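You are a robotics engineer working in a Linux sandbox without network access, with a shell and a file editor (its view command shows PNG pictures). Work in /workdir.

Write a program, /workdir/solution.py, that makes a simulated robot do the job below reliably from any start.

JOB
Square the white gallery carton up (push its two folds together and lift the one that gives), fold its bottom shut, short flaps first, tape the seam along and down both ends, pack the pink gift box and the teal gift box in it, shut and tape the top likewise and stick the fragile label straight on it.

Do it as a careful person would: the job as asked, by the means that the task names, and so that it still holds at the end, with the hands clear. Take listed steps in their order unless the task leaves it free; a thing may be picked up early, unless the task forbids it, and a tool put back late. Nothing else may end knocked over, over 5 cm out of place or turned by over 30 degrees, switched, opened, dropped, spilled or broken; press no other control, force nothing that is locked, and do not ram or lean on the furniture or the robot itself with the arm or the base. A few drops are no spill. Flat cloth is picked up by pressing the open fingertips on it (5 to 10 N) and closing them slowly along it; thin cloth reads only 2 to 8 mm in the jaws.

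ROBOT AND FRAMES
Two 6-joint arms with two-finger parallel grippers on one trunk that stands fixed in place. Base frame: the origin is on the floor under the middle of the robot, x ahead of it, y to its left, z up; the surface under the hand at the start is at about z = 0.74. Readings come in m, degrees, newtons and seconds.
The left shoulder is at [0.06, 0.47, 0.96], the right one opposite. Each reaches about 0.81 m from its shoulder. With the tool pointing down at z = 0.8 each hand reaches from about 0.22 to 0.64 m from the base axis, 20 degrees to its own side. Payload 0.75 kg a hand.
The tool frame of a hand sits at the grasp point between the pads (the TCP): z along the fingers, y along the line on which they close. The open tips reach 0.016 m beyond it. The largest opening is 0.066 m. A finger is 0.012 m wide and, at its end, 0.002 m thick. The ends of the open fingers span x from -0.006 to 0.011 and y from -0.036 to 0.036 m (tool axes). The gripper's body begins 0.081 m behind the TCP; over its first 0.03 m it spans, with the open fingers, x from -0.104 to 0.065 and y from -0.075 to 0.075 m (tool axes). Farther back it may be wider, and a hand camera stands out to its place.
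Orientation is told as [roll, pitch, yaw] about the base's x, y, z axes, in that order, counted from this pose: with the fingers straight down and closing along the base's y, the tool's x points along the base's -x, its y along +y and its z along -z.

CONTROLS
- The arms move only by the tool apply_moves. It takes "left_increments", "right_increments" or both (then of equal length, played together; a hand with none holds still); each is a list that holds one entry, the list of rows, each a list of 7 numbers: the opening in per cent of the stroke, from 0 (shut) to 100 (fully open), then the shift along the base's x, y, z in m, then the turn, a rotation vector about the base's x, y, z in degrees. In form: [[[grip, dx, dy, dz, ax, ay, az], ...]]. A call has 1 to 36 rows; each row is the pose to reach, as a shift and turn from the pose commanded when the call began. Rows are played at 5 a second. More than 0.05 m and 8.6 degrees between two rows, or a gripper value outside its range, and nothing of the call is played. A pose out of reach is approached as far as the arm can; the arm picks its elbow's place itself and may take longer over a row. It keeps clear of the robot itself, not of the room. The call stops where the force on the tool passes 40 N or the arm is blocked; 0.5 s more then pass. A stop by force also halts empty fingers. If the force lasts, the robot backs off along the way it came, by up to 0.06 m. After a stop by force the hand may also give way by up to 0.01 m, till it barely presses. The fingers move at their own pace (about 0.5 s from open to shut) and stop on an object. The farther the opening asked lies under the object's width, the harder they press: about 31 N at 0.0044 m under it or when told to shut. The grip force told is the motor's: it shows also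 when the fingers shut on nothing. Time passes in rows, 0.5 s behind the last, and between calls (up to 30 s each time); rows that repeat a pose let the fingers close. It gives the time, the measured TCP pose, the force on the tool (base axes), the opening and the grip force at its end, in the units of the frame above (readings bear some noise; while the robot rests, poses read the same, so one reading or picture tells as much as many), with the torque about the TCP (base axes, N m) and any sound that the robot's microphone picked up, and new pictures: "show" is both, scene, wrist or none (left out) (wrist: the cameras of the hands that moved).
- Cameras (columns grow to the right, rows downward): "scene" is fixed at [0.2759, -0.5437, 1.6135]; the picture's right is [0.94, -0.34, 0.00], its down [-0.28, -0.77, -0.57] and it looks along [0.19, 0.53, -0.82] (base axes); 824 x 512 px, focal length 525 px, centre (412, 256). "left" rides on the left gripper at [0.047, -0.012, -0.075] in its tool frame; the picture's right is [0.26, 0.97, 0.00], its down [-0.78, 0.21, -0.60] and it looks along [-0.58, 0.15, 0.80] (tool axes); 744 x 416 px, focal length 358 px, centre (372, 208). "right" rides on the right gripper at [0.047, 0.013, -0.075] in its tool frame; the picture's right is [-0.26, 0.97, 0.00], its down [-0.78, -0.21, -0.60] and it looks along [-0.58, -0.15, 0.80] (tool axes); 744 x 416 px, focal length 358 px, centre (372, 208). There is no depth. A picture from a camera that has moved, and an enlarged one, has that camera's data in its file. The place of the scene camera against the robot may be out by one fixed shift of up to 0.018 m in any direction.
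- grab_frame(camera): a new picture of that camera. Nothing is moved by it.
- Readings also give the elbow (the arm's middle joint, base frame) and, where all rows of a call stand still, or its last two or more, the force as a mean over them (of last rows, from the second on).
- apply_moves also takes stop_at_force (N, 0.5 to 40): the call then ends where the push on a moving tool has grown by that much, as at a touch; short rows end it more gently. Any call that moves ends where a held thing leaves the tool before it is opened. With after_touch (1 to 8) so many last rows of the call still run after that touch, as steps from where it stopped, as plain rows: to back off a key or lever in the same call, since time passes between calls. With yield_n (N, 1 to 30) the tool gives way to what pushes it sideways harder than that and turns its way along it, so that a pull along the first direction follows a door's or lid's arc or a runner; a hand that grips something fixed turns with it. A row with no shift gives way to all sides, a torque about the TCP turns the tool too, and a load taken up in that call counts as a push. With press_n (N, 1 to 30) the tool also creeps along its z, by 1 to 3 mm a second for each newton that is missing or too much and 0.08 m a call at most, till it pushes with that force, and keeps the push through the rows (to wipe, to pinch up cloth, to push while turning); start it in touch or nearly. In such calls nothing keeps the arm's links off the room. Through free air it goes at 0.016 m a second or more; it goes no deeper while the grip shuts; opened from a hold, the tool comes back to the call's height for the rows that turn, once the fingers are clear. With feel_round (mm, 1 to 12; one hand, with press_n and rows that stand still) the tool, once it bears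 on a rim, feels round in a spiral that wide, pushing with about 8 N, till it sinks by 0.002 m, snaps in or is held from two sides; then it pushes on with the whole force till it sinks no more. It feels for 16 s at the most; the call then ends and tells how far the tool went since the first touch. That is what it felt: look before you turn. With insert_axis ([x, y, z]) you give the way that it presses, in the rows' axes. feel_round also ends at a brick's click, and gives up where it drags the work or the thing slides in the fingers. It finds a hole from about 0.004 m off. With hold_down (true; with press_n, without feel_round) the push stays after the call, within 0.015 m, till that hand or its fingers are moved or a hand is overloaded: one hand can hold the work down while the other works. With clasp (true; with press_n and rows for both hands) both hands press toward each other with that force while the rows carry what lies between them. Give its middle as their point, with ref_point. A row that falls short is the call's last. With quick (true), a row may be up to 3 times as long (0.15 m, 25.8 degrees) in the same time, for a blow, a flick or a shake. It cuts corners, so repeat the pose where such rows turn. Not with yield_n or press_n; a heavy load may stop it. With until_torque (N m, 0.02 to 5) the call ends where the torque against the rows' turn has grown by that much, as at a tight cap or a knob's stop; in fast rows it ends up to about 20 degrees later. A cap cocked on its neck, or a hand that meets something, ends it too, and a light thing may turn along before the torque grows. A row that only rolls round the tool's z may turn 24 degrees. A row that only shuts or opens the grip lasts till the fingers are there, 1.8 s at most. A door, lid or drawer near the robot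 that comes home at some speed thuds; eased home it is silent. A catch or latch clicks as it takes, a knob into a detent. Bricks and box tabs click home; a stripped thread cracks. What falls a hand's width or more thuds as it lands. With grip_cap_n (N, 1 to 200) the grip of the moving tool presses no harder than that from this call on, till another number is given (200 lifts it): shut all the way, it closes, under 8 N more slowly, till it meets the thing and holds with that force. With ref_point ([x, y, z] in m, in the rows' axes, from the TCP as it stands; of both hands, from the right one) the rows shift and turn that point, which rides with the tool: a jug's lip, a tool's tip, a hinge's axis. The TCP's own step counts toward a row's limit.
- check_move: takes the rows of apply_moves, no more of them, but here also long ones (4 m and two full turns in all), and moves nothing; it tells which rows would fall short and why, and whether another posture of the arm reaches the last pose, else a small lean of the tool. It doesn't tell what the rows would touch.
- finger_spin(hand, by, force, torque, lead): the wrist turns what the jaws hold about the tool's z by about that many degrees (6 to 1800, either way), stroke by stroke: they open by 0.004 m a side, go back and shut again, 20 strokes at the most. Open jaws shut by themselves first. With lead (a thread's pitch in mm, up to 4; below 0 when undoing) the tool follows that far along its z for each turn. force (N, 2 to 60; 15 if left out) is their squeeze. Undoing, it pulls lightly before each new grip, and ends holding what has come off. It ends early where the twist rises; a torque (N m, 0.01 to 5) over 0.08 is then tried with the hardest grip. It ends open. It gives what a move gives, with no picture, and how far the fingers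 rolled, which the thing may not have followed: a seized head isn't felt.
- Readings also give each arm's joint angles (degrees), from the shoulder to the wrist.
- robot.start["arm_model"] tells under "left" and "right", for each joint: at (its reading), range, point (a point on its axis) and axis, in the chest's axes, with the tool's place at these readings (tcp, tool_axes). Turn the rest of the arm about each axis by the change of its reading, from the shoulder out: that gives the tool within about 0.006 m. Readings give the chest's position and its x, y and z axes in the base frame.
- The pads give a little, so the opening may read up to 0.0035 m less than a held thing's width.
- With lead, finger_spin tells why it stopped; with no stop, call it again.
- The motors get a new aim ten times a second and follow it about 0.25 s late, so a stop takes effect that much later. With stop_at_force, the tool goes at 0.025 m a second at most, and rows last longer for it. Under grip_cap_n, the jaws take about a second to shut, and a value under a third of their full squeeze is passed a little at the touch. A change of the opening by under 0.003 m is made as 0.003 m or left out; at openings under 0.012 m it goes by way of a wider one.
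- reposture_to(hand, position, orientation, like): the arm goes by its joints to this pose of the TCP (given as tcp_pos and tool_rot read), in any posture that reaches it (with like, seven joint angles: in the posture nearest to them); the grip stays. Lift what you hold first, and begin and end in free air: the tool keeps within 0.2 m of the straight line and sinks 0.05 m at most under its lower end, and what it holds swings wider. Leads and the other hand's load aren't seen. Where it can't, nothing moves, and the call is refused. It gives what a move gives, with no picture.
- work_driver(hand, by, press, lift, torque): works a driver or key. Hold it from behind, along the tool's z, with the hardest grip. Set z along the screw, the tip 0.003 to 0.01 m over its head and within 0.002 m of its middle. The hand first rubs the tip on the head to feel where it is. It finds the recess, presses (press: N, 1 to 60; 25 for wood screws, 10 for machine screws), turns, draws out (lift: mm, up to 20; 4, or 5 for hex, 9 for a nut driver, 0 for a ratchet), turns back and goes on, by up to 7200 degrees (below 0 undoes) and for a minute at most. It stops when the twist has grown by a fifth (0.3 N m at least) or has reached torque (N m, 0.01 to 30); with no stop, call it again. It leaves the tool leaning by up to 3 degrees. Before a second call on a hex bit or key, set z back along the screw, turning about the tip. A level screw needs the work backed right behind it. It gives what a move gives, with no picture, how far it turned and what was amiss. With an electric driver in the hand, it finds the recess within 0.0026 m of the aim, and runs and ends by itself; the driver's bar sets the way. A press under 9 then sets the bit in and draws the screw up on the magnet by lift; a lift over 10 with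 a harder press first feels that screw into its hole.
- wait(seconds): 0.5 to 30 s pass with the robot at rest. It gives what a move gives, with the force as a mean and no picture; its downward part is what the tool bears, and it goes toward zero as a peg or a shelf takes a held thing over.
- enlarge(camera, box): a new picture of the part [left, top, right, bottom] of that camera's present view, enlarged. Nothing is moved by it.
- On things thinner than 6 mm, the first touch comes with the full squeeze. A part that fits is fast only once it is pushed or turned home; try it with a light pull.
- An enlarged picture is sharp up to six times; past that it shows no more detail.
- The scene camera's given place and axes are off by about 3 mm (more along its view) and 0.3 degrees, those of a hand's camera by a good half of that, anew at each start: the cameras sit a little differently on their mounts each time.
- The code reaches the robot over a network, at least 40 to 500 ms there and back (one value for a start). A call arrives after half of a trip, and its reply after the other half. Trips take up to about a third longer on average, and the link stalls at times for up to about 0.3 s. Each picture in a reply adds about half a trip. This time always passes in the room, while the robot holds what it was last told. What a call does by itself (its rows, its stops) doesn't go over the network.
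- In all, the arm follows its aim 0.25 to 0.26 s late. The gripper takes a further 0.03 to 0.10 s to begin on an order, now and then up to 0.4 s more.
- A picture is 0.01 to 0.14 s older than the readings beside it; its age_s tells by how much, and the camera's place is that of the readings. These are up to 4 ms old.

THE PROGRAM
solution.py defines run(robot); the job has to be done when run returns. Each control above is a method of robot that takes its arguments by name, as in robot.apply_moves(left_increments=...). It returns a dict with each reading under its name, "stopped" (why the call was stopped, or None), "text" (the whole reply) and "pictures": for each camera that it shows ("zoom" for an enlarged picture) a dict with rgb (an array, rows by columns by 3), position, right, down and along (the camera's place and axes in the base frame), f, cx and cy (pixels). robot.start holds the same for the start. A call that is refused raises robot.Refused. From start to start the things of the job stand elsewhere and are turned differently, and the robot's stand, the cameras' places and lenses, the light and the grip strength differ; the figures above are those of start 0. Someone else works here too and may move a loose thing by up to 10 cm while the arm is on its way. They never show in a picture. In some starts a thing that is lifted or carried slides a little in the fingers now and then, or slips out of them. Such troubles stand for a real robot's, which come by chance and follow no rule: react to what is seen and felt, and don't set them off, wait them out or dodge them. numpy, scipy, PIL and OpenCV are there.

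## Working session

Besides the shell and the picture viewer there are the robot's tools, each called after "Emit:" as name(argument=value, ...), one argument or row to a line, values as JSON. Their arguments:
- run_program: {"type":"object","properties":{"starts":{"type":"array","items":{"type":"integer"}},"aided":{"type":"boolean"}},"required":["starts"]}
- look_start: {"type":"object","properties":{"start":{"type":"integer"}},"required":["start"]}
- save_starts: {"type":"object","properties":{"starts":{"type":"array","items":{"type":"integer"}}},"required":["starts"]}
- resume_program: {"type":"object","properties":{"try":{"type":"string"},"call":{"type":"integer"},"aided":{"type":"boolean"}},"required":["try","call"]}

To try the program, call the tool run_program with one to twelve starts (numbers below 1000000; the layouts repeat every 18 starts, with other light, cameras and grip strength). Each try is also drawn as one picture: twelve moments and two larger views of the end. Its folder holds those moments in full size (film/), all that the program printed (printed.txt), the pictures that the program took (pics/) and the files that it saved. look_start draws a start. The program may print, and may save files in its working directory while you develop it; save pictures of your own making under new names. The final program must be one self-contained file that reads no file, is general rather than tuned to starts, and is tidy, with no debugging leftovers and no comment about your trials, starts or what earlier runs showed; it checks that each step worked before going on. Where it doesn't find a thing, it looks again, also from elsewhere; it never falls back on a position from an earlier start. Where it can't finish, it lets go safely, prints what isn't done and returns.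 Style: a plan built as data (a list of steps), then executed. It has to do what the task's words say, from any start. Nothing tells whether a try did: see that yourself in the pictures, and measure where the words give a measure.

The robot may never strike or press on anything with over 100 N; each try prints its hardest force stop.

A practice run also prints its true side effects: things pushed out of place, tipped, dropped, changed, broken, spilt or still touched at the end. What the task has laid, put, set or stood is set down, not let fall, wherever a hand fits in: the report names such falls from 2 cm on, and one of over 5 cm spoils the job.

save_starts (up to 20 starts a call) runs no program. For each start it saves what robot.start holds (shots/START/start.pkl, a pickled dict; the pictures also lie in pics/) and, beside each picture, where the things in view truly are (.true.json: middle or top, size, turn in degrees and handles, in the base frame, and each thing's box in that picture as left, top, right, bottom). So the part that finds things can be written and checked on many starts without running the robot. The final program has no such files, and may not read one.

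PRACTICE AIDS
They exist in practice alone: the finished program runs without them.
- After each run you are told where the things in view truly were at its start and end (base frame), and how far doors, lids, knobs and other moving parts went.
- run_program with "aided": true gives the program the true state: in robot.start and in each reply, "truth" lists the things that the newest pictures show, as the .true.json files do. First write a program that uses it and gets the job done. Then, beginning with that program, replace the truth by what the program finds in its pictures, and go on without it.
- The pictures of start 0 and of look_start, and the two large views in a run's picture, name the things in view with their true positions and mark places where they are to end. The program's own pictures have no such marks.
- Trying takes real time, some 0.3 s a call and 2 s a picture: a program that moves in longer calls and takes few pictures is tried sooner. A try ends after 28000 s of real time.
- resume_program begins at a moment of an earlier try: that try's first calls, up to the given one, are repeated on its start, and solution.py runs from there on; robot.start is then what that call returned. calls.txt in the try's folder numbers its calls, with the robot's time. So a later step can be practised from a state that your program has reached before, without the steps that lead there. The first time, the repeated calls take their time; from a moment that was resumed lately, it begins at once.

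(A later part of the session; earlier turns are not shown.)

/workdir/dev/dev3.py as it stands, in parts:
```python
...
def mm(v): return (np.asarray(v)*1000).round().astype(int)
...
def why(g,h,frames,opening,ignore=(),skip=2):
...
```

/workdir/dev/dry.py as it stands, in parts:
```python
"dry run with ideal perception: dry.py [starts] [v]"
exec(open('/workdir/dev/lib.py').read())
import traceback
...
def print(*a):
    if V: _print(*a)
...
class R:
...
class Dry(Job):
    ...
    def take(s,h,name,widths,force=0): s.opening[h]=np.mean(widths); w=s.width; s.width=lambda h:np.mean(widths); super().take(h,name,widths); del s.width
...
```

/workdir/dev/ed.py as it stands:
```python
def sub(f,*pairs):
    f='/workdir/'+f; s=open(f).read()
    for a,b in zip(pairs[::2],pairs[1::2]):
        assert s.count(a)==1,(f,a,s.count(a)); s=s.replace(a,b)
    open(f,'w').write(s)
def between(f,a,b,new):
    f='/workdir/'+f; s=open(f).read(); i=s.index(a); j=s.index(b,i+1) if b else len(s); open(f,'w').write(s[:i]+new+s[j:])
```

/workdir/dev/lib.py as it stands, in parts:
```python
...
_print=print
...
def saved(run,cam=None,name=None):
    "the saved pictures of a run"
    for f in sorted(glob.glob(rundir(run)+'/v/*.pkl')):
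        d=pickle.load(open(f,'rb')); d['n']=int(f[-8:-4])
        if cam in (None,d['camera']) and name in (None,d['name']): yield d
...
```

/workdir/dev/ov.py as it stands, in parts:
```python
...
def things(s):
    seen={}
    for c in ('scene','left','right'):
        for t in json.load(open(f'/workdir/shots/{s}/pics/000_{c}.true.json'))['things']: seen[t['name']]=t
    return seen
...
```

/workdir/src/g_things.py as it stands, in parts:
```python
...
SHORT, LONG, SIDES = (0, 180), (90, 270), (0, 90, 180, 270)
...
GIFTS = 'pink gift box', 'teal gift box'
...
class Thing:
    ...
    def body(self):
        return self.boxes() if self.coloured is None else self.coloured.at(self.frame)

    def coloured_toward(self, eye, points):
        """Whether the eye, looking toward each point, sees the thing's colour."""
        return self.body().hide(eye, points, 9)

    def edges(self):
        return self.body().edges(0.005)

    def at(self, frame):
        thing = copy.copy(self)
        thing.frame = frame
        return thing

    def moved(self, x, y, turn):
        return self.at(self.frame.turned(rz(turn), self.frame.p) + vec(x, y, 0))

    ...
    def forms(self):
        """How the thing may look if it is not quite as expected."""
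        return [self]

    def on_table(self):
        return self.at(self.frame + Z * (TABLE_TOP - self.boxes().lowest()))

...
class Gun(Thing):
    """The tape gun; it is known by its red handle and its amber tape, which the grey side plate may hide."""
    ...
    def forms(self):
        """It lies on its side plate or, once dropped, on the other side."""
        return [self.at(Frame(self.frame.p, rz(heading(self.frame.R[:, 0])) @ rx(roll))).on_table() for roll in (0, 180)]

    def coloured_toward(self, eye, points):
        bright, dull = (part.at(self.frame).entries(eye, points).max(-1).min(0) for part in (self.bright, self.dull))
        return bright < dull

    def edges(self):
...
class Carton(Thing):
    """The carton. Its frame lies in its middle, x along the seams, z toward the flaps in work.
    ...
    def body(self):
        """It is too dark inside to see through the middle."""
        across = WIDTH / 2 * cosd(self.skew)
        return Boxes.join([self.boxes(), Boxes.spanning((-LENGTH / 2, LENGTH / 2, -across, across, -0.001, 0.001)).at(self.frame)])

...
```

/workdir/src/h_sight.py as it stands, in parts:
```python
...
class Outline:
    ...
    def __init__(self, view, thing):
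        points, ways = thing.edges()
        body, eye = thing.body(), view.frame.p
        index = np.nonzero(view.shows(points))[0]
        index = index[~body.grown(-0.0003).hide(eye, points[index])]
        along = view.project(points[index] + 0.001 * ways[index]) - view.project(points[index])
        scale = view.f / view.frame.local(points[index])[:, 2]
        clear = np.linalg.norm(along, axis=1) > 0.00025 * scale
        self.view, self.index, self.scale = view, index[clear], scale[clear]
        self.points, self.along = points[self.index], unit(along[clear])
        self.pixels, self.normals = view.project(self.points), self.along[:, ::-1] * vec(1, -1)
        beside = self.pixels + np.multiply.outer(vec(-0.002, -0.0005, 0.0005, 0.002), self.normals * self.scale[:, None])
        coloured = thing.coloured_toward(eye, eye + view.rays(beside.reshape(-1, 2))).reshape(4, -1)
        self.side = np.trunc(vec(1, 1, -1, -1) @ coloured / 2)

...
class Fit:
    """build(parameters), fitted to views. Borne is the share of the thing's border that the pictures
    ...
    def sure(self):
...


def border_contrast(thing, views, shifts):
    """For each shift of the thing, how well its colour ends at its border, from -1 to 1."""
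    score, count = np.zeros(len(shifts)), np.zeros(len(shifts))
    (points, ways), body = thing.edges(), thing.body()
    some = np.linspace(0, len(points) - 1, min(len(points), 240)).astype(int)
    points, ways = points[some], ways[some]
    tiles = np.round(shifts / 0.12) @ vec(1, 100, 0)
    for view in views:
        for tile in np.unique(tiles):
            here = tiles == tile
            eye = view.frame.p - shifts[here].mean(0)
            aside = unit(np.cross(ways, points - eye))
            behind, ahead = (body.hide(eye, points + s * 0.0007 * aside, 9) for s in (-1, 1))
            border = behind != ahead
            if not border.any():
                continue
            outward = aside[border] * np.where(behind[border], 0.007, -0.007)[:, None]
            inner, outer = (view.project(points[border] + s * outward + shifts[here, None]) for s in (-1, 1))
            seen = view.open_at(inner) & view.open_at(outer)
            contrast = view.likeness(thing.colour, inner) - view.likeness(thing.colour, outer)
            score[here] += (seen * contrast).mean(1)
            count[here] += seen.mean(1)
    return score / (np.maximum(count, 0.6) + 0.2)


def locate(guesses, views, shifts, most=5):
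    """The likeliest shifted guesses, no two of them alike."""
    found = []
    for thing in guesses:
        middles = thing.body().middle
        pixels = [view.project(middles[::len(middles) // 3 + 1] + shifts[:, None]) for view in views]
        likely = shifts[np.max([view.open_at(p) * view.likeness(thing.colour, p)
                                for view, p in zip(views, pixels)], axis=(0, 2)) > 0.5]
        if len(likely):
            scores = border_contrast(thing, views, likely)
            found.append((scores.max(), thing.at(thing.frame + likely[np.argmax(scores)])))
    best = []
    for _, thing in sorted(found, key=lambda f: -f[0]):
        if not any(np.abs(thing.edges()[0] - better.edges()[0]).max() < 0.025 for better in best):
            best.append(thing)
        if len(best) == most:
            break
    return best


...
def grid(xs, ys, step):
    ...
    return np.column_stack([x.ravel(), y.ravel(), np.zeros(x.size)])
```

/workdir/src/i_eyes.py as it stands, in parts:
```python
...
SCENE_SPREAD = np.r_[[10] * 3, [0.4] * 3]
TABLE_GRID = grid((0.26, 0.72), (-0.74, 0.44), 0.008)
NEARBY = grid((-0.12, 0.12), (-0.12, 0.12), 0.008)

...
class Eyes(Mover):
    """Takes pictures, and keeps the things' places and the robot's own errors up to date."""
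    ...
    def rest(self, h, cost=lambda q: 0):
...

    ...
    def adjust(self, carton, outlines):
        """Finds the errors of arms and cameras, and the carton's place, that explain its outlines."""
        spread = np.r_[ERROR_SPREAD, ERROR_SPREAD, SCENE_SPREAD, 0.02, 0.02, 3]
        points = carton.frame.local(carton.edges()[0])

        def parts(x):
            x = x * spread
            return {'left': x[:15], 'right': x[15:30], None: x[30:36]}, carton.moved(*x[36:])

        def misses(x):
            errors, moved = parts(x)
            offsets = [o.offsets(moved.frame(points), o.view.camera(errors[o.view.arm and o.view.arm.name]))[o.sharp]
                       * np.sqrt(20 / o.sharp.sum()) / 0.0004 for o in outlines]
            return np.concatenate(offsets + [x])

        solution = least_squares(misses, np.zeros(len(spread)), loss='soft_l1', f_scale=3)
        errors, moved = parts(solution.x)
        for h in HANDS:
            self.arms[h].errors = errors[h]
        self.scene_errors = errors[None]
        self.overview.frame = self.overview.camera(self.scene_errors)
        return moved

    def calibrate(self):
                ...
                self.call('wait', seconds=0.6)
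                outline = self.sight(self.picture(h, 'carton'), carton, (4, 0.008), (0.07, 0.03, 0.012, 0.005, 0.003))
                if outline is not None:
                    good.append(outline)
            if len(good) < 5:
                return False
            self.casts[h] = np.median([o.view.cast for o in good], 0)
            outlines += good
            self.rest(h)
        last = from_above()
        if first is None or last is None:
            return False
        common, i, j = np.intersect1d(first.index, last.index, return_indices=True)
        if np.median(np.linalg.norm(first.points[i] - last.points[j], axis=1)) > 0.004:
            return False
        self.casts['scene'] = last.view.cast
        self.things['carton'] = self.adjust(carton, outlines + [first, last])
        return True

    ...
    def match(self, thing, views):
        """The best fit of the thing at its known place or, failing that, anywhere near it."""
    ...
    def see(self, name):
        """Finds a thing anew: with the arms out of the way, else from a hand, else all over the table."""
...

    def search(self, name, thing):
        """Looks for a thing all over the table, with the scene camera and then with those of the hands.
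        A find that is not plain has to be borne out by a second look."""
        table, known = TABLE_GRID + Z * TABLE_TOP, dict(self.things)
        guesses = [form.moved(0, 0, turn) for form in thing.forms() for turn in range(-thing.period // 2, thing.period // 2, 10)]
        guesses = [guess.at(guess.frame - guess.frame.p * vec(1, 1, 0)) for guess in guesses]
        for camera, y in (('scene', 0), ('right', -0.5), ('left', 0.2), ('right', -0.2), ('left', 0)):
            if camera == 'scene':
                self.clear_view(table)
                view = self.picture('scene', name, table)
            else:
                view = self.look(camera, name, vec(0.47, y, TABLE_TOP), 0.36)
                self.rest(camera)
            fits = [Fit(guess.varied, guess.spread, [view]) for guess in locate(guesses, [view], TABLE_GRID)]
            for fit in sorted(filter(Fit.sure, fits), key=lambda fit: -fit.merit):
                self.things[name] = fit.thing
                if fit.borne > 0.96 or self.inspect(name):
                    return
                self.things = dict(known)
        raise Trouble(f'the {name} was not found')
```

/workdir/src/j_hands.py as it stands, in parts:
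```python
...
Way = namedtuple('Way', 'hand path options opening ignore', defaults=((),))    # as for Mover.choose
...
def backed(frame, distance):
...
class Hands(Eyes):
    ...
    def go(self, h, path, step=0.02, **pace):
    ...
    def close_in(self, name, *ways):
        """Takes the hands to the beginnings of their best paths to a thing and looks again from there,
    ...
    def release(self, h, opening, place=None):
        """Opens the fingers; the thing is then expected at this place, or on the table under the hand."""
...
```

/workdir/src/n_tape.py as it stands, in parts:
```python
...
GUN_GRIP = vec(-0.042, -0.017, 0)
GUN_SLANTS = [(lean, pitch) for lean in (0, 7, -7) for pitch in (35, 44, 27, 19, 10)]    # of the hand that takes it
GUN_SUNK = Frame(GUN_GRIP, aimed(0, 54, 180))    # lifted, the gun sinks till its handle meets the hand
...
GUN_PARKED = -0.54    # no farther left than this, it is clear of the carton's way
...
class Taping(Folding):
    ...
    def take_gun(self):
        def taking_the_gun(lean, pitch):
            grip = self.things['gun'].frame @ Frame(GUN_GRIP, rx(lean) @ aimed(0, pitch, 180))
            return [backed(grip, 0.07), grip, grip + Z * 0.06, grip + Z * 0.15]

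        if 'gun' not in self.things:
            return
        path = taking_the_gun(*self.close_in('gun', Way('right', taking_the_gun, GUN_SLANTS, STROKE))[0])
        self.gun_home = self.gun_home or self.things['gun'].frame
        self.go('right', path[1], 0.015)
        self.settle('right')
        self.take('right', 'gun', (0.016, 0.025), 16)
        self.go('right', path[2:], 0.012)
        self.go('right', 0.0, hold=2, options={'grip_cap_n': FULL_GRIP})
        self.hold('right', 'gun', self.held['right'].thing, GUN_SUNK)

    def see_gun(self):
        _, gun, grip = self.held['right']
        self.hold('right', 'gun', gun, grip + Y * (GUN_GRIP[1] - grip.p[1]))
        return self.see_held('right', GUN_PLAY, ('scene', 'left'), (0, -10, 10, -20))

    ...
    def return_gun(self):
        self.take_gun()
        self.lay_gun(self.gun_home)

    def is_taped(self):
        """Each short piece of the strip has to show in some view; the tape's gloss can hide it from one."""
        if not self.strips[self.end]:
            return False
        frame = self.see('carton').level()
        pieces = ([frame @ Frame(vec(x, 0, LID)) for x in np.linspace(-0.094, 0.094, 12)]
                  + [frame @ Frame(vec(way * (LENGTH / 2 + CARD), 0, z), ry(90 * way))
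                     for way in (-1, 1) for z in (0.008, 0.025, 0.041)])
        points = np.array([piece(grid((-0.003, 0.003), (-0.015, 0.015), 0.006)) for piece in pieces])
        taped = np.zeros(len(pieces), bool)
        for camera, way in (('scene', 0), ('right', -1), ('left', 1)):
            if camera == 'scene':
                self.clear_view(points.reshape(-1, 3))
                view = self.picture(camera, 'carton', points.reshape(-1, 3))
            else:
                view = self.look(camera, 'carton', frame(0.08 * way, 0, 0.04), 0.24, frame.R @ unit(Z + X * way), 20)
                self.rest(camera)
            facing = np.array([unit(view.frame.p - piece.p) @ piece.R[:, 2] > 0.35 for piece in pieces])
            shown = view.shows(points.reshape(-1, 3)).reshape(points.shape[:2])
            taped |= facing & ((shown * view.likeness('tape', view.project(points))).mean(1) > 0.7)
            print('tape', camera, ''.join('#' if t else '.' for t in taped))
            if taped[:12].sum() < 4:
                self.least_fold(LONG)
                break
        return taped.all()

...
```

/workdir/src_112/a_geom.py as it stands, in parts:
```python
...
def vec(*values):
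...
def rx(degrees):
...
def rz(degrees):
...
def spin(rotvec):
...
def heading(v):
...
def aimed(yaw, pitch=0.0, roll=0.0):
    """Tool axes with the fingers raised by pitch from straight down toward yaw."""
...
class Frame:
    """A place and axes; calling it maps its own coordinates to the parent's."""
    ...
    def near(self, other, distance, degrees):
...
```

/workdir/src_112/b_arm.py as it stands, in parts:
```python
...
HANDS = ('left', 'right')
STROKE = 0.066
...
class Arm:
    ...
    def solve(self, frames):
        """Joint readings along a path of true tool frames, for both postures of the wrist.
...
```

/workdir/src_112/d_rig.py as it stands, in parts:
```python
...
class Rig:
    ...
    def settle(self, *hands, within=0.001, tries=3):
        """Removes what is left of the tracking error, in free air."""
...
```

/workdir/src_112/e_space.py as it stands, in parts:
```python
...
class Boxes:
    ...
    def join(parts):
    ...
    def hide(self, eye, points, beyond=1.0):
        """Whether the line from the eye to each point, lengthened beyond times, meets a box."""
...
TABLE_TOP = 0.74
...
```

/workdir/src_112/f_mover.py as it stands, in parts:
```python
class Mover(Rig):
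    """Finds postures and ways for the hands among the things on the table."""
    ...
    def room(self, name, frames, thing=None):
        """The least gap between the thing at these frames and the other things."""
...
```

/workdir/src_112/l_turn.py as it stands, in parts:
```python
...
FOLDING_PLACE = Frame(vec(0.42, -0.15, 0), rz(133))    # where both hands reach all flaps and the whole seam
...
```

```bash
cd /workdir; for r in 106_start2:407 112_start35:392; do n=${r#*:}; d=${r%:*}; echo $d; awk -v n=$n '$1>=n-9 && $1<=n+1' runs/$d/calls.txt; dev/log $d 3000 170 | grep -B7 -A8 "^pack the pink gift box: stopped"; done; grep -H "left the tool" runs/1[01]*/log.txt | cut -c1-110 | head -40
```

```text
106_start2
398 804.0 s apply_moves
399 804.8 s apply_moves
400 805.8 s apply_moves
401 806.6 s apply_moves
402 807.4 s apply_moves
403 808.2 s apply_moves
404 809.4 s apply_moves
405 811.6 s apply_moves
406 814.1 s apply_moves
407 816.2 s wait
408 817.4 s apply_moves
  see 375 pink g 2v b1.00 s0.18 T[408 117 757] yaw-95.0 tilt0 d[-1 -3  0] dyaw-1.2
== 8 pack the pink gift box @388 t791.7
  see 389 carton 1v b0.74 s0.16 T[ 444 -271  792] psi116 up1.00 sk3 [15,1,0,1] [92,90,90,90] | d[-4 -2  1] r[ 0  0 -1] sk-0 [0,1,1,0] [4,0,1,0]
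  see 391 pink g 1v b1.00 s0.15 T[412 -46 757] yaw-54.0 tilt0 d[-3 -3  0] dyaw-0.7
   392 r packing_a_box [0]
  see 395 pink g 2v b0.99 s0.20 T[412 -46 757] yaw-54.0 tilt0 d[-3 -3  0] dyaw-0.5
  STOP 406 stopped in row 6 (right hand): the held thing left the tool; the commanded pose is now the measured one
pack the pink gift box: stopped in row 6 (right hand): the held thing left the tool; the commanded pose is now the measured one
   at 407 ['put_in:2266', 'go:1460', 'move:510', 'play:486']
== 8 pack the pink gift box @412 t825.0
  see 413 carton 1v b0.71 s0.15 T[ 444 -271  792] psi116 up1.00 sk3 [15,1,0,1] [92,90,90,90] | d[-4 -1  1] r[ 0  0 -1] sk-0 [0,1,2,0] [4,0,1,0]
  see 414 pink g 1v b1.00 s0.15 T[401 -35 757] yaw-57.0 tilt0 d[-2 -3  0] dyaw-0.2
   415 r packing_a_box [0]
  see 418 pink g 2v b0.93 s0.20 T[401 -35 757] yaw-57.0 tilt0 d[-2 -3  0] dyaw-0.1
== 8 pack the pink gift box @430 t861.8
  see 431 carton 1v b0.70 s0.16 T[ 444 -271  792] psi115 up1.00 sk3 [15,1,0,1] [92,90,90,90] | d[-4 -2  1] r[0 0 0] sk0 [1,1,1,0] [4,0,2,0]
112_start35
383 803.2 s apply_moves
384 804.0 s apply_moves
385 805.0 s apply_moves
386 805.7 s apply_moves
387 806.5 s apply_moves
388 807.3 s apply_moves
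389 808.5 s apply_moves
390 811.1 s apply_moves
391 815.4 s apply_moves
392 817.4 s wait
393 818.6 s apply_moves
  see 375 carton 1v b1.00 s0.13 T[ 438 -268  792] psi-65 up1.00 sk3 [0,1,12,1] [91,90,94,90] | d[0 0 1] r[0 0 0] sk0 [-1,1,1,-1] [4,0,2,0]
== 8 pack the pink gift box @374 t793.6
  see 376 carton 1v b1.00 s0.12 T[ 438 -268  792] psi115 up1.00 sk3 [12,1,0,1] [94,90,91,90] | d[ 0 -1  1] r[0 0 0] sk0 [1,-1,-1,1] [2,0,4,0]
  see 378 pink g 1v b1.00 s0.17 T[330 168 757] yaw-72.0 tilt0 d[-1 -4  0] dyaw0.4
   379 l relaying_a_box [0, 20, 0]
  see 382 pink g 2v b1.00 s0.16 T[330 168 757] yaw-72.0 tilt0 d[-1 -3  0] dyaw0.2
  STOP 391 stopped in row 14 (left hand): the held thing left the tool; the commanded pose is now the measured one
pack the pink gift box: stopped in row 14 (left hand): the held thing left the tool; the commanded pose is now the measured one
   at 392 ['relay:2242', 'go:1460', 'move:510', 'play:486']
== 8 pack the pink gift box @397 t824.8
  see 399 carton 1v b1.00 s0.12 T[ 438 -268  792] psi115 up1.00 sk3 [12,1,0,1] [94,90,91,90] | d[ 0 -1  1] r[0 0 0] sk0 [1,-1,-1,1] [2,0,4,0]
  see 401 pink g 1v b1.00 s0.19 T[379  37 757] yaw-61.0 tilt0 d[ 0 -3  0] dyaw0.1
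   402 l relaying_a_box [0, 20, 0]
  see 405 pink g 2v b1.00 s0.17 T[379  37 757] yaw-61.0 tilt0 d[-1 -3  0] dyaw0.2
== 8 pack the pink gift box @417 t854.9
  see 419 carton 1v b1.00 s0.12 T[ 438 -268  792] psi115 up1.00 sk3 [12,1,0,1] [94,90,91,90] | d[ 0 -1  1] r[0 0 0] sk1 [1,-1,-1,1] [2,0,4,0]
runs/102_start0/log.txt:  STOP 187 stopped in row 32 (left hand): the held thing left the tool; the commanded 
runs/102_start0/log.txt:  STOP 591 stopped in row 32 (left hand): the held thing left the tool; the commanded 
runs/102_start1/log.txt:  STOP 198 stopped in row 32 (right hand): the held thing left the tool; the commanded
runs/102_start13/log.txt:  STOP 248 stopped in row 1 (left hand): the held thing left the tool; the commanded 
runs/102_start2/log.txt:  STOP 196 stopped in row 32 (left hand): the held thing left the tool; the commanded 
runs/102_start4/log.txt:  STOP 197 stopped in row 32 (right hand): the held thing left the tool; the commanded
runs/106_start10/log.txt:  STOP 190 stopped in row 32 (left hand): the held thing left the tool; the commanded
runs/106_start14/log.txt:  STOP 197 stopped in row 32 (left hand): the held thing left the tool; the commanded
runs/106_start16/log.txt:  STOP 197 stopped in row 32 (left hand): the held thing left the tool; the commanded
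runs/106_start2/log.txt:  STOP 191 stopped in row 32 (right hand): the held thing left the tool; the commanded
runs/106_start2/log.txt:  STOP 406 stopped in row 6 (right hand): the held thing left the tool; the commanded 
runs/106_start2/log.txt:pack the pink gift box: stopped in row 6 (right hand): the held thing left the tool; t
runs/106_start2/log.txt:  STOP 534 stopped in row 32 (left hand): the held thing left the tool; the commanded 
runs/106_start4/log.txt:  STOP 195 stopped in row 32 (left hand): the held thing left the tool; the commanded 
runs/106_start6/log.txt:  STOP 183 stopped in row 32 (left hand): the held thing left the tool; the commanded 
runs/106_start7/log.txt:  STOP 182 stopped in row 32 (left hand): the held thing left the tool; the commanded 
runs/106_start7/log.txt:  STOP 495 stopped in row 32 (left hand): the held thing left the tool; the commanded 
runs/112_start18/log.txt:  STOP 195 stopped in row 32 (left hand): the held thing left the tool; the commanded
runs/112_start19/log.txt:  STOP 207 stopped in row 32 (right hand): the held thing left the tool; the commande
runs/112_start19/log.txt:  STOP 523 stopped in row 32 (left hand): the held thing left the tool; the commanded
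runs/112_start22/log.txt:  STOP 200 stopped in row 32 (left hand): the held thing left the tool; the commanded
runs/112_start22/log.txt:  STOP 511 stopped in row 32 (left hand): the held thing left the tool; the commanded
runs/112_start23/log.txt:  STOP 193 stopped in row 32 (left hand): the held thing left the tool; the commanded
runs/112_start23/log.txt:  STOP 523 stopped in row 32 (left hand): the held thing left the tool; the commanded
runs/112_start31/log.txt:  STOP 199 stopped in row 32 (left hand): the held thing left the tool; the commanded
runs/112_start31/log.txt:  STOP 541 stopped in row 32 (left hand): the held thing left the tool; the commanded
runs/112_start33/log.txt:  STOP 508 stopped in row 32 (left hand): the held thing left the tool; the commanded
runs/112_start35/log.txt:  STOP 189 stopped in row 32 (left hand): the held thing left the tool; the commanded
runs/112_start35/log.txt:  STOP 391 stopped in row 14 (left hand): the held thing left the tool; the commanded
runs/112_start35/log.txt:pack the pink gift box: stopped in row 14 (left hand): the held thing left the tool; 
runs/112_start35/log.txt:  STOP 528 stopped in row 32 (left hand): the held thing left the tool; the commanded
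runs/116_start20/log.txt:  STOP 190 stopped in row 32 (left hand): the held thing left the tool; the commanded
runs/116_start24/log.txt:  STOP 191 stopped in row 32 (left hand): the held thing left the tool; the commanded
runs/116_start25/log.txt:  STOP 515 stopped in row 32 (left hand): the held thing left the tool; the commanded
runs/116_start25/log.txt:  STOP 572 stopped in row 8 (right hand): the held thing left the tool; the commanded
runs/116_start25/log.txt:tape the top: stopped in row 8 (right hand): the held thing left the tool; the comman
runs/116_start26/log.txt:  STOP 192 stopped in row 32 (right hand): the held thing left the tool; the commande
runs/116_start27/log.txt:  STOP 220 stopped in row 32 (left hand): the held thing left the tool; the commanded
runs/116_start27/log.txt:  STOP 591 stopped in row 32 (left hand): the held thing left the tool; the commanded
runs/116_start28/log.txt:  STOP 196 stopped in row 32 (left hand): the held thing left the tool; the commanded
```

```bash
cd /workdir; cp -r src src_117; cat dev/ed.py; cat > dev/t.py <<'E'
exec(open('/workdir/dev/lib.py').read())
import inspect
src=open('/workdir/src/h_sight.py').read()
old_bc=border_contrast
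new=src[src.index('def border_contrast'):src.index('def locate')].replace("body.hide(eye, points + s * 0.0007 * aside, 9)","thing.coloured_toward(eye, points + s * 0.0007 * aside)")
exec(new)
D={d['n']:d for d in saved('116_start25',None,'gun') if 580<d['n']<604}
thing=Gun(Frame(Z*0)).on_table()
guesses = [form.moved(0, 0, turn) for form in thing.forms() for turn in range(-180,180, 10)]
guesses = [guess.at(guess.frame - guess.frame.p * vec(1, 1, 0)) for guess in guesses]
for ns in ([581],[590],[584],[587,590],[581,590],[581,584,590]):
    views=[D[n]['view'] for n in ns]; t0=time.time()
    G=locate(guesses,views,TABLE_GRID)
    fits=[Fit(g.varied,g.spread,views) for g in G]
    print(ns,round(time.time()-t0),[(mm(f.thing.frame.p[:2]).tolist(),round(heading(f.thing.frame.R[:,0])),round(f.thing.frame.R[2,2]),round(float(f.borne),2),bool(f.sure())) for f in fits])
E
python3 dev/t.py
```

```text
def sub(f,*pairs):
    f='/workdir/'+f; s=open(f).read()
    for a,b in zip(pairs[::2],pairs[1::2]):
        assert s.count(a)==1,(f,a,s.count(a)); s=s.replace(a,b)
    open(f,'w').write(s)
def between(f,a,b,new):
    f='/workdir/'+f; s=open(f).read(); i=s.index(a); j=s.index(b,i+1) if b else len(s); open(f,'w').write(s[:i]+new+s[j:])
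[581] 3 [([363, -416], 78, -1, 0.59, False), ([262, -532], 43, -1, 0.65, False), ([338, -408], 95, -1, 0.61, False), ([272, -548], 73, -1, 0.46, False), ([270, -570], 46, -1, 0.38, False)]
[590] 3 [([430, -414], -146, -1, 0.33, False), ([334, -668], 100, 1, 0.53, False), ([266, -540], 53, -1, 0.97, True), ([445, -478], -165, -1, 0.2, False), ([433, -421], -148, -1, 0.28, False)]
[584] 4 [([322, -587], -85, -1, 0.37, False), ([252, -520], 45, -1, 0.55, False), ([287, -582], 55, -1, 0.28, False), ([330, -541], -77, -1, 0.34, False), ([350, -657], 114, 1, 0.6, False)]
[587, 590] 12 [([334, -668], 100, 1, 0.53, False), ([266, -540], 53, -1, 0.97, True), ([445, -478], -165, -1, 0.2, False), ([361, -637], 113, 1, 0.59, False), ([438, -454], -157, -1, 0.22, False)]
[581, 590] 7 [([264, -534], 47, -1, 0.82, True), ([268, -539], 57, -1, 0.86, True), ([429, -406], -146, -1, 0.39, False), ([266, -539], 54, -1, 0.86, True), ([450, -472], -169, -1, 0.22, False)]
[581, 584, 590] 12 [([266, -539], 53, -1, 0.78, True), ([266, -538], 54, -1, 0.75, True), ([264, -534], 47, -1, 0.78, True), ([269, -487], -28, -1, 0.35, False), ([310, -393], 114, -1, 0.3, False)]
```

```bash
cd /workdir; cat > dev/t.py <<'E'
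exec(open('/workdir/dev/lib.py').read())
import multiprocessing as mp
src=open('/workdir/src/h_sight.py').read()
old_bc=border_contrast
exec(src[src.index('def border_contrast'):src.index('def locate')].replace("body.hide(eye, points + s * 0.0007 * aside, 9)","thing.coloured_toward(eye, points + s * 0.0007 * aside)"))
new_bc=border_contrast
def one(run):
    rng=np.random.default_rng(1); out=[]
    C=[d for d in saved(run,'scene','carton') if d['n']>70 and 'carton' in d['things']][::9]
    Gs=[d for d in saved(run,'right','gun') if 'gun' in d['things']]
    for d in C+Gs:
        name=d['name']; t=d['things'][name]; v=d['view']
        ref=Fit(t.varied,t.spread,[v])
        if not ref.sure(): continue
        s=ref.thing.moved(*rng.uniform(-1,1,3)*(0.07,0.07,25)); r=[]
        for bc in(old_bc,new_bc):
            globals()['border_contrast']=bc; t0=time.time()
            f=Eyes.match(None,s,[v]); ok=f.thing.frame.near(ref.thing.frame,0.006,4)
            r+=[int(ok and f.sure()),int(f.sure() and not ok),time.time()-t0]
        out.append((name=='gun',*r))
    return out
with mp.Pool(2) as p: R=np.array(sum(p.map(one,[f'116_start{k}' for k in(20,21,24,27,28,32,34,48)],1),[]),float)
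for k in(0,1): print(k,(R[:,0]==k).sum(),R[R[:,0]==k,1:].sum(0).round())
E
time OMP_NUM_THREADS=1 python3 dev/t.py
```

```text
0 49 [49.  0. 75. 49.  0. 82.]
1 24 [20.  4. 13. 24.  0. 11.]
real	1m46.140s
user	3m21.587s
sys	0m0.961s
```

```bash
cd /workdir; cat > dev/t.py <<'E'
exec(open('/workdir/dev/ed.py').read())
sub('src/h_sight.py',"(body.hide(eye, points + s * 0.0007 * aside, 9) for s in (-1, 1))","(thing.coloured_toward(eye, points + s * 0.0007 * aside) for s in (-1, 1))",
 "    (points, ways), body = thing.edges(), thing.body()\n","    points, ways = thing.edges()\n")
sub('src/i_eyes.py',"""        for camera, y in (('scene', 0), ('right', -0.5), ('left', 0.2), ('right', -0.2), ('left', 0)):
            if camera""","""        for camera, spot in SEARCH_SPOTS:
            if camera""","vec(0.47, y, TABLE_TOP), 0.36","vec(*spot, TABLE_TOP), 0.36",
"NEARBY = grid(","""SEARCH_SPOTS = [('scene', None), ('right', (0.47, -0.5)), ('left', (0.47, 0.2)), ('right', (0.47, -0.2)), ('left', (0.47, 0)),
                ('right', (0.33, -0.55)), ('right', (0.56, -0.6)), ('right', (0.35, -0.35))]
NEARBY = grid(""","grid((0.26, 0.72), (-0.74, 0.44), 0.008)","grid((0.244, 0.72), (-0.74, 0.44), 0.008)")
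sub('src/n_tape.py',"""        path = taking_the_gun(*self.close_in('gun', Way('right', taking_the_gun, GUN_SLANTS, STROKE))[0])
""","""        way = Way('right', taking_the_gun, GUN_SLANTS, STROKE)
        try:
            option, = self.close_in('gun', way)
        except NoPosture:
            self.right_gun()
            option, = self.close_in('gun', way)
        path = taking_the_gun(*option)
""","""    def see_gun(self):""",'''    def right_gun(self):
        """Takes a gun that lies badly by the end of its handle, lets it hang from there, and lays it down anew."""
        def raising(gun, roll, low, high):
            """The hand, while it raises the lying gun onto its nose and off the table."""
            nose, axis = gun(GUN_NOSE) * vec(1, 1, 0) + Z * TABLE_TOP, np.cross(Z, gun.R[:, 0])
            arc = [Frame(nose + spin(axis * 84 * t) @ (gun(GUN_TAIL) - nose),
                         aimed(heading(gun.R[:, 1]) - 90, low + (high - low) * t, roll)) for t in np.linspace(0, 1, 8)]
            return [backed(arc[0], 0.07), *arc, arc[-1] + Z * 0.03]

        def righting_the_gun(roll, low, high, way):
            gun = self.things['gun'].frame
            up, down = raising(gun, roll, low, high), raising(place, roll, 30, 45)
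            start, end = (heading(frame.R[:, 1]) - 90 for frame in (gun, place))
            spot = vec(0.42, place.p[1], down[-1].p[2])
            turning = [Frame(spot, aimed(start + ((end - start) % 360 - way) * t, 0, roll)) for t in np.linspace(0, 1, 7)]
            return up + turning + down[::-1]

        place = self.gun_home or Frame(vec(0.46, GUN_PARKED, self.things['gun'].frame.p[2]))
        path = righting_the_gun(*self.close_in('gun', Way('right', righting_the_gun, list(itertools.product(
            (0, 180), (0, 20, -20, 40, -40), (0, 40, -40), (0, 360))), STROKE))[0])
        self.go('right', path[1], 0.015)
        self.settle('right')
        self.take('right', 'gun', (0.014, 0.025), 16)
        self.go('right', path[2:-2], 0.012)
        self.go('right', path[-2] + Z * 0.002, 0.008, hold=2)
        self.release('right', STROKE, place)
        self.go('right', path[-1])

    def see_gun(self):''',
"GUN_SLANTS = [","GUN_TAIL, GUN_NOSE = vec(-0.136, -0.017, 0), vec(0.155, -0.017, 0)    # held by its tail, the gun swings freely\nGUN_SLANTS = [",
"""        self.take_gun()
        self.rest('right')
""","""        self.take_gun()
""","""            print('tape', camera, ''.join('#' if t else '.' for t in taped))
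""","")
sub('src/p_job.py','''        for h in HANDS:
            if h in self.held and isinstance(trouble, Slipped):
                self.release(h, self.opening[h])
''','''        dropped = [held.name for held in self.held.values()] if isinstance(trouble, Slipped) else []
        for h in HANDS:
            if h in self.held and dropped:
                self.release(h, self.opening[h])
''','''            self.rest(h)

    def achieve''','''            self.rest(h)
        for name in dropped:
            self.see(name)

    def achieve''')
E
python3 dev/t.py; grep -n "GUN_HANDLE" src/*.py; cat dev/mc.py | head -50
```

```text
src/g_things.py:23:GUN_HANDLE = Boxes.spanning((-0.15, -0.023, -0.0275, -0.007, -0.016, 0.013))
src/g_things.py:24:GUN_SHAPE = Boxes.join([GUN_HANDLE, Boxes.spanning(
src/g_things.py:93:    bright = Boxes.join([GUN_HANDLE, disc(GUN_ROLL, ROLL_RADIUS, TAPE_HALF), band])
src/g_things.py:115:        points, ways = map(np.concatenate, zip(GUN_HANDLE.edges(0.008), (points[lengthwise], ways[lengthwise]), *rings))
"dry runs on random layouts: mc.py first last [v] [w]"
import sys
_args=[int(x) for x in sys.argv[1:] if x.isdigit()]
src=open('/workdir/dev/dry.py').read(); exec(src[:src.index("if __name__")])
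_Dry=Dry
def layout(k):
    r=np.random.default_rng(k); U=r.uniform
    c=np.array([*[(.47,-.12),(.52,-.17),(.52,-.12),(.42,-.02),(.42,-.07),(.42,-.12),(.47,-.02),(.47,-.07),(.42,-.17),(.47,-.17),(.52,-.07)][r.integers(11)],.742])
    c[:2]+=U(-.01,.008),U(-.006,.006)
    def t(x,y,z,yaw): return dict(centre=np.array([c[0]+U(*x)/1000,c[1]+U(*y)/1000,z]),yaw=U(*yaw))
    while 1:
        T={'carton':dict(centre=c,yaw=-90+U(-1,1)),'pink gift box':t((-120,-80),(235,290),.757,(-110,-70)),'teal gift box':t((-15,30),(240,292),.757,(-120,-72)),
           'fragile label':t((100,135),(258,295),.815,(-100,-70)),'red tape gun':t((20,45),(-435,-385),.769,(-22,12))}
        B=[GIFT_SHAPE.at(Frame([*T[n]['centre'][:2],.74],rz(T[n]['yaw']))) for n in GIFTS]+[FEEDER_SHAPE.at(Frame(T['fragile label']['centre'],rz(T['fragile label']['yaw']+90)))]
        if min(a.carried(np.zeros((1,3)),np.eye(3)[None]).gaps(b)[0] for a,b in itertools.combinations(B,2))>0.012: return T
class Dry(_Dry):
    def __init__(s,k):
        LAY[0]=layout(k); super().__init__(0); s.r=np.random.default_rng(k+1000)
        if V:
            for n,t in LAY[0].items(): _print(n,mm(t['centre']),round(t['yaw']))
    def jolt(s,d,a,bias=(0,0,0)): s.things['carton']=s.things['carton'].moved(*(np.array(bias)+s.r.uniform(-1,1,3)*(d,d,a)))
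    def carry(s,p): super().carry(p); s.jolt(0.005,2)
    def fold_long_flaps(s): super().fold_long_flaps(); s.jolt(0.004,2.5,(0.005,0.005,-0.5))
    def tip_over(s): super().tip_over(); s.jolt(0.015,8)
    def push_wall(s): super().push_wall(); s.jolt(0.005,3)
    def lay_label(s):
        c=s.things['carton']
        if s.r.uniform()<0.3: s.things['carton']=Carton(c.frame,c.skew,c.flaps,(c.front+180)%360)
        super().lay_label()
if __name__=='__main__':
    import multiprocessing as mp
    if len(_args)==1: one(_args[0])
    else:
        with mp.Pool(2) as p: p.map(one,range(*_args),1)
```

```bash
cd /workdir; cat > dev/t.py <<'E'
src=open('/workdir/dev/dry.py').read(); exec(src[:src.index("if __name__")])
import multiprocessing as mp
def one(k):
    r=np.random.default_rng(k); g=Dry(k%18); g.scores=[]
    for n in GIFTS: del g.things[n]
    g.things['carton']=Carton(FOLDING_PLACE,0,{(s,e):90 if e<0 or s in SHORT else 50 for s in SIDES for e in(1,-1)},90).on_table()
    g.gun_home=g.things['gun'].frame
    for h in HANDS: g.rest(h)
    while 1:
        G=Gun(Frame(vec(r.uniform(.27,.62),r.uniform(-.62,-.25),0),rz(r.uniform(-180,180))@rx(180*r.integers(2)))).on_table()
        if k==0: G=Gun(Frame(vec(.266,-.539,0),rz(54)@rx(180))).on_table()
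        g.things['gun']=G
        if g.room('gun',[G.frame])>0.004: break
    try: g.take_gun(); res='ok'
    except Trouble as e: res=str(e)
    return f"{k} {mm(G.frame.p[:2])} {heading(G.frame.R[:,0]):.0f} {G.frame.R[2,2]:.0f} {res} {g.scores} {sorted(set(x for x in g.low if 'gun' not in x.split()[1]))}"
with mp.Pool(2) as p:
    for l in p.map(one,range(50),1): _print(l[:200])
E
time OMP_NUM_THREADS=1 python3 dev/t.py
```

```text
Still running in the background as job /tmp/bash_jobs.1000/a1164950707a (pid 10525).
```

```bash
kill -- -$(cat /tmp/bash_jobs.1000/a1164950707a/pid); cd /workdir; grep -n "def room" -A8 src/f_mover.py; python3 - <<'E'
src=open('/workdir/dev/dry.py').read(); exec(src[:src.index("if __name__")])
g=Dry(0); g.scores=[]
G=Gun(Frame(vec(.266,-.539,0),rz(54)@rx(180))).on_table(); g.things['gun']=G
_print(g.room('gun',[G.frame]))
E
```

```text
81:    def room(self, name, frames, thing=None):
82-        """The least gap between the thing at these frames and the other things."""
83-        others = [TRUNK] + [one.boxes() for other_name, one in self.things.items() if other_name != name]
84-        shape = (thing or self.things[name]).own_shape()
85-        return shape.carried(np.array([f.p for f in frames]), np.array([f.R for f in frames])).gaps(Boxes.join(others)).min()
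0.002555026024304666
```

```bash
cd /workdir; sed -i "s/if g.room('gun',\[G.frame\])>0.004: break/if k==0 or g.room('gun',[G.frame])>0.004: break/" dev/t.py; time OMP_NUM_THREADS=1 timeout 500 python3 dev/t.py
```

```text
0 [ 266 -539] 54 -1 the right hand has no posture for righting the gun [] []
1 [ 379 -463] 118 -1 the right hand has no posture for righting the gun [] []
2 [ 362 -510] 113 1 ok [(0.96, 'taking_the_gun')] []
3 [ 300 -532] 108 -1 the right hand has no posture for righting the gun [] []
4 [ 483 -481] 109 1 ok [(0.94, 'taking_the_gun')] []
5 [ 352 -459] 171 -1 the right hand has no posture for righting the gun [] []
6 [ 458 -493] -47 -1 the right hand has no posture for righting the gun [] []
7 [ 367 -526] -20 1 ok [(0.81, 'taking_the_gun')] []
8 [ 400 -580] -8 -1 the right hand has no posture for righting the gun [] []
9 [ 575 -514] 37 -1 the right hand has no posture for righting the gun [] []
10 [ 605 -543] 118 -1 the right hand has no posture for righting the gun [] []
11 [ 315 -435] 37 -1 the right hand has no posture for righting the gun [] []
12 [ 392 -535] 61 1 ok [(0.95, 'taking_the_gun')] []
13 [ 555 -590] -22 1 ok [(0.77, 'taking_the_gun')] []
14 [ 561 -486] 73 1 ok [(0.94, 'taking_the_gun')] []
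15 [ 470 -566] 79 1 ok [(0.94, 'taking_the_gun')] []
16 [ 468 -461] -146 -1 the right hand has no posture for righting the gun [] []
17 [ 345 -477] -26 1 ok [(0.91, 'taking_the_gun')] []
18 [ 472 -444] -136 -1 the right hand has no posture for righting the gun [] []
19 [ 459 -505] 150 1 ok [(0.93, 'taking_the_gun')] []
20 [ 368 -449] -136 1 ok [(0.96, 'taking_the_gun')] []
21 [ 543 -396] 76 1 ok [(0.94, 'taking_the_gun')] []
22 [ 398 -546] -148 1 ok [(0.96, 'taking_the_gun')] []
23 [ 513 -383] -134 -1 the right hand has no posture for righting the gun [] []
24 [ 386 -470] 27 1 ok [(0.9, 'taking_the_gun')] []
25 [ 326 -620] -102 -1 the right hand has no posture for righting the gun [] []
26 [ 442 -533] -156 1 ok [(0.95, 'taking_the_gun')] []
27 [ 514 -504] -136 -1 the right hand has no posture for righting the gun [] []
28 [ 288 -498] 135 1 ok [(0.97, 'taking_the_gun')] []
29 [ 315 -612] -38 1 ok [(0.71, 'taking_the_gun')] []
30 [ 353 -461] -147 -1 the right hand has no posture for righting the gun [] []
31 [ 507 -605] -162 1 ok [(0.92, 'taking_the_gun')] []
32 [ 326 -408] -44 1 ok [(0.91, 'taking_the_gun')] []
33 [ 425 -410] 147 1 ok [(0.95, 'taking_the_gun')] []
34 [ 271 -297] -93 1 ok [(0.68, 'taking_the_gun')] []
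35 [ 388 -450] 157 1 ok [(0.96, 'taking_the_gun')] []
36 [ 509 -431] 13 1 ok [(0.86, 'taking_the_gun')] []
37 [ 516 -375] -155 -1 the right hand has no posture for righting the gun [] []
38 [ 440 -528] 79 1 ok [(0.95, 'taking_the_gun')] []
39 [ 446 -420] -131 1 ok [(0.93, 'taking_the_gun')] []
40 [ 388 -397] 83 -1 the right hand has no posture for righting the gun [] []
41 [ 481 -495] 44 -1 the right hand has no posture for righting the gun [] []
42 [ 541 -458] 129 1 ok [(0.91, 'taking_the_gun')] []
43 [ 498 -604] -173 1 ok [(0.92, 'taking_the_gun')] []
44 [ 388 -369] 42 1 ok [(0.94, 'taking_the_gun')] []
45 [ 471 -424] 95 -1 the right hand has no posture for righting the gun [] []
46 [ 587 -591] -82 1 ok [(0.95, 'taking_the_gun')] []
47 [ 530 -341] -13 1 ok [(0.77, 'taking_the_gun')] []
48 [ 406 -400] 5 1 ok [(0.56, 'taking_the_gun')] []
49 [ 397 -401] -39 -1 ok [(0.95, 'righting_the_gun'), (0.94, 'taking_the_gun')] ['right_gun:69 r-board -7', 'right_gun:69 r-trunk -50', 'right_gun:70 r-trunk -57']
real	0m2.812s
user	0m4.601s
sys	0m0.170s
```

```bash
cd /workdir; cat > dev/t2.py <<'E'
src=open('/workdir/dev/t.py').read(); exec(src[:src.index("with mp.Pool")])
ch=Mover.choose
def choose(s,h,path,options,*a,**k):
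    if path.__name__=='righting_the_gun':
        for o in [(0,20,40,0),(180,20,40,0),(0,20,-40,360),(0,0,0,0)]:
            q=s.arms[h].solve(path(*o))[0]; _print(o); _print(np.nan_to_num(q,nan=999).round().astype(int).T)
    return ch(s,h,path,options,*a,**k)
Mover.choose=choose
_print(one(8))
E
python3 dev/t2.py
```

```text
(0, 20, 40, 0)
[[-16 -17 -16 -16 -15 -14 -13 -12 -12 -12   8   8   8   8   8   8   8   5   5   4   4   3   2   1   1   0  -2]
 [ 10  19  11   9  11  18  30 999 999 999 999 999 999 999 999 999 999 999 999 999 999 999 999 999 999 999 999]
 [128 134 129 119 105  87  63 999 999 999 999 999 999 999 999 999 999 999 999 999 999 999 999 999 999 999 999]
 [ -3  -4  -4  -4  -3  -3  -4 999 999 999 999 999 999 999 999 999 999 999 999 999 999 999 999 999 999 999 999]
 [ 62  47  63  78  92 106 121 999 999 999 999 999 999 999 999 999 999 999 999 999 999 999 999 999 999 999 999]
 [173 174 174 174 174 174 174 999 999 999 999 999 999 999 999 999 999 999 999 999 999 999 999 999 999 999 999]]
(180, 20, 40, 0)
[[-16 -17 -16 -16 -15 -14 -13 -12 -12 -12   8   8   8   8   8   8   8   5   5   4   4   3   2   1   1   0  -2]
 [ 10  19  11   9  11  18  30 999 999 999 999 999 999 999 999 999 999 999 999 999 999 999 999 999 999 999 999]
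 [128 134 129 119 105  87  63 999 999 999 999 999 999 999 999 999 999 999 999 999 999 999 999 999 999 999 999]
 [ -3  -4  -4  -4  -3  -3  -4 999 999 999 999 999 999 999 999 999 999 999 999 999 999 999 999 999 999 999 999]
 [ 62  47  63  78  92 106 121 999 999 999 999 999 999 999 999 999 999 999 999 999 999 999 999 999 999 999 999]
 [ -7  -6  -6  -6  -6  -6  -6 999 999 999 999 999 999 999 999 999 999 999 999 999 999 999 999 999 999 999 999]]
(0, 20, -40, 360)
[[-16 -17 -18 -18 -18 -17 -16 -16 -15 -15   8   8   8   8   8   8   8   5   5   4   4   3   2   1   1   0  -2]
 [ 10  19   4  -6 -11 -10  -7  -2   5   4   1   1   1   1   1   1   1  10  11   2  -7 -14 -17 -15  -1  13 -14]
 [128 134 136 133 127 119 112 104  98  93  89  89  89  89  89  89  89  87  92 105 118 130 141 151 155 160 165]
 [ -3  -4  -3  -1   1   3   4   6   8   7   0   0   0   0   0   0   0   4   4   5   6   7  10  21   5 -10 -82]
 [ 62  47  51  56  58  57  53  46  37  43  91  91  91  91  91  91  91  37  32  31  29  25  20  11  -6 -23  -5]
 [173 174 172 170 169 169 169 169 168 169 195 223 250 278 305 333 360 355 354 353 352 349 345 334 348 363 433]]
(0, 0, 0, 0)
[[-20 -20 -19 -18 -17 -16 -15 -14 -13 -13   8   8   8   8   8   8   8   5   5   4   4   3   2   1   1   0  -2]
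 [ -7   9  -3  -8  -7  -2   6  17  33  35   1   1   1   1   1   1   1  10  11   2  -7 -14 -17 -15  -1  13 -14]
 [146 148 144 135 123 109  92  73  47  37  89  89  89  89  89  89  89  87  92 105 118 130 141 151 155 160 165]
 [  0   0   0   0   0   0   0   0   0   0   0   0   0   0   0   0   0   4   4   5   6   7  10  21   5 -10 -82]
 [ 41  22  39  53  64  73  81  90 100 108  91  91  91  91  91  91  91  37  32  31  29  25  20  11  -6 -23  -5]
 [168 168 168 169 171 172 173 174 175 175 195 163 130  98  65  33   0  -5  -6  -7  -8 -11 -15 -26 -12   3  73]]
8 [ 400 -580] -8 -1 the right hand has no posture for righting the gun [] []
```

```bash
cd /workdir; cat > dev/t3.py <<'E'
exec(open('/workdir/dev/ed.py').read())
between('src/n_tape.py',"        def righting_the_gun","        self.go('right', path[1], 0.015)\n        self.settle('right')\n        self.take('right', 'gun', (0.014",'''        def place(turn):
            return Frame(vec(0.46, GUN_PARKED, self.things['gun'].frame.p[2]), rz(turn))

        def righting_the_gun(turn, roll, low, high, way):
            gun = self.things['gun'].frame
            up, down = raising(gun, roll, low, high), raising(place(turn), roll, 0, 45)
            start, spot = heading(gun.R[:, 1]) - 90, vec(0.42, GUN_PARKED, down[-1].p[2])
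            turning = [Frame(spot, aimed(yaw, 0, roll)) for yaw in start + np.linspace(0, (turn - start) % 360 - way, 7)]
            return up + turning + down[::-1]

        option, = self.close_in('gun', Way('right', righting_the_gun, list(itertools.product(
            (0, 25), (0, 180), (0, 20, -20, 40, -40), (0, 25, -25, 50, -50), (0, 360))), STROKE))
        path, goal = righting_the_gun(*option), place(option[0])
''')
sub('src/n_tape.py',"""        self.release('right', STROKE, place)
        self.go('right', path[-1])""","""        self.release('right', STROKE, goal)
        self.go('right', path[-1])""")
E
python3 dev/t3.py; sed -i "s/rx(180\*r.integers(2))/rx(180)/" dev/t.py; time OMP_NUM_THREADS=1 timeout 500 python3 dev/t.py | cut -c1-120 | awk '{ if ($0 ~ /ok/) n++; else print } END {print n}'
```

```text
0 [ 266 -539] 54 -1 the right hand has no posture for righting the gun [] []
11 [ 315 -435] 37 -1 the right hand has no posture for righting the gun [] []
34 [ 271 -297] -93 -1 the right hand has no posture for righting the gun [] []
41 [ 449 -397] -58 -1 the right hand has no posture for righting the gun [] []
47 [ 306 -262] -65 -1 the right hand has no posture for righting the gun [] []
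45
real	0m12.150s
user	0m23.092s
sys	0m0.221s
```

```bash
cd /workdir; cat > dev/t2.py <<'E'
src=open('/workdir/dev/t.py').read(); exec(src[:src.index("with mp.Pool")])
ch=Mover.choose
def choose(s,h,path,options,*a,**k):
    if path.__name__=='righting_the_gun':
        globals()['print']=_print
        for o in [(0,0,20,0,0),(0,0,40,0,0),(0,0,55,0,0),(0,180,40,0,0),(0,180,40,0,360)]:
            _print(o); why(s,h,path(*o)[:12],STROKE,('gun',)); _print(s.arms[h].solve(path(*o))[0][[0,1,4,9,10,16,-1]].round().astype(int).tolist())
    return ch(s,h,path,options,*a,**k)
Mover.choose=choose
_print(one(0))
E
python3 dev/t2.py
```

```text
(0, 0, 20, 0, 0)
 leeway [24.0, 21.0, 23.0, 28.0, 35.0, 43.0, 41.0, 39.0, 34.0, 34.0, 33.0, 33.0] q4 [42.0, 25.0, 39.0, 55.0, 68.0, 78.0, 83.0, 85.0, 84.0, 89.0, 91.0, 91.0] q2min 88.0
    trunk [12, -45, 7, 20, 20, 20, 20, 20, 20, 20, 20, 20] box 5 of 10
[[-30, -8, 152, -30, 42, 120], [-37, 10, 155, -54, 25, 140], [-24, -26, 141, -12, 68, 107], [13, -13, 104, 0, 89, 139], [-11, 1, 88, 0, 91, 115], [-11, 1, 88, 0, 91, -11], [-18, 2, 134, 0, 43, -18]]
(0, 0, 40, 0, 0)
 leeway [19.0, 3.0, 23.0, 28.0, 36.0, 43.0, 38.0, 38.0, 34.0, 34.0, 33.0, 33.0] q4 [55.0, 43.0, 49.0, 61.0, 72.0, 81.0, 86.0, 86.0, 84.0, 89.0, 91.0, 91.0] q2min 88.0
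    trunk [-6, -44, -2, 20, 20, 20, 20, 20, 20, 20, 20, 20] box 5 of 10
[[-8, 7, 149, -44, 55, 154], [-19, 21, 152, -65, 43, 170], [-13, -22, 140, -22, 72, 121], [13, -13, 104, 0, 89, 139], [-11, 1, 88, 0, 91, 115], [-11, 1, 88, 0, 91, -11], [-18, 2, 134, 0, 43, -18]]
(0, 0, 55, 0, 0)
 leeway [5.0, -6.0, 15.0, 29.0, 36.0, 40.0, 36.0, 36.0, 34.0, 34.0, 33.0, 33.0] q4 [64.0, 55.0, 58.0, 66.0, 76.0, 84.0, 88.0, 88.0, 84.0, 89.0, 91.0, 91.0] q2min 88.0
    trunk [-6, -40, -10, 20, 20, 20, 20, 20, 20, 20, 20, 20] box 5 of 10
[[2, 22, 144, -45, 64, 168], [-10, 32, 148, -64, 55, 179], [-7, -18, 140, -28, 76, 130], [13, -13, 104, 0, 89, 139], [-11, 1, 88, 0, 91, 115], [-11, 1, 88, 0, 91, -11], [-18, 2, 134, 0, 43, -18]]
(0, 180, 40, 0, 0)
 leeway [27.0, 24.0, 23.0, 28.0, 36.0, 43.0, 38.0, 38.0, 40.0, 35.0, 33.0, 33.0] q4 [55.0, 43.0, 49.0, 61.0, 72.0, 81.0, 86.0, 86.0, 84.0, 89.0, 91.0, 91.0] q2min 88.0
    trunk [-5, -45, 4, 20, 20, 20, 20, 20, 20, 20, 20, 20] box 4 of 10
[[-8, 7, 149, -44, 55, -26], [-19, 21, 152, -65, 43, -10], [-13, -22, 140, -22, 72, -59], [13, -13, 104, 0, 89, -41], [-11, 1, 88, 0, 91, -65], [-11, 1, 88, 0, 91, -191], [-18, 2, 134, 0, 43, -198]]
(0, 180, 40, 0, 360)
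 leeway [27.0, 24.0, 23.0, 28.0, 36.0, 43.0, 38.0, 38.0, 40.0, 35.0, 33.0, 33.0] q4 [55.0, 43.0, 49.0, 61.0, 72.0, 81.0, 86.0, 86.0, 84.0, 89.0, 91.0, 91.0] q2min 88.0
    trunk [-5, -45, 4, 20, 20, 20, 20, 20, 20, 20, 20, 20] box 4 of 10
[[-8, 7, 149, -44, 55, -26], [-19, 21, 152, -65, 43, -10], [-13, -22, 140, -22, 72, -59], [13, -13, 104, 0, 89, -41], [-11, 1, 88, 0, 91, -65], [-11, 1, 88, 0, 91, 169], [-18, 2, 134, 0, 43, 162]]
0 [ 266 -539] 54 -1 the right hand has no posture for righting the gun [] []
```

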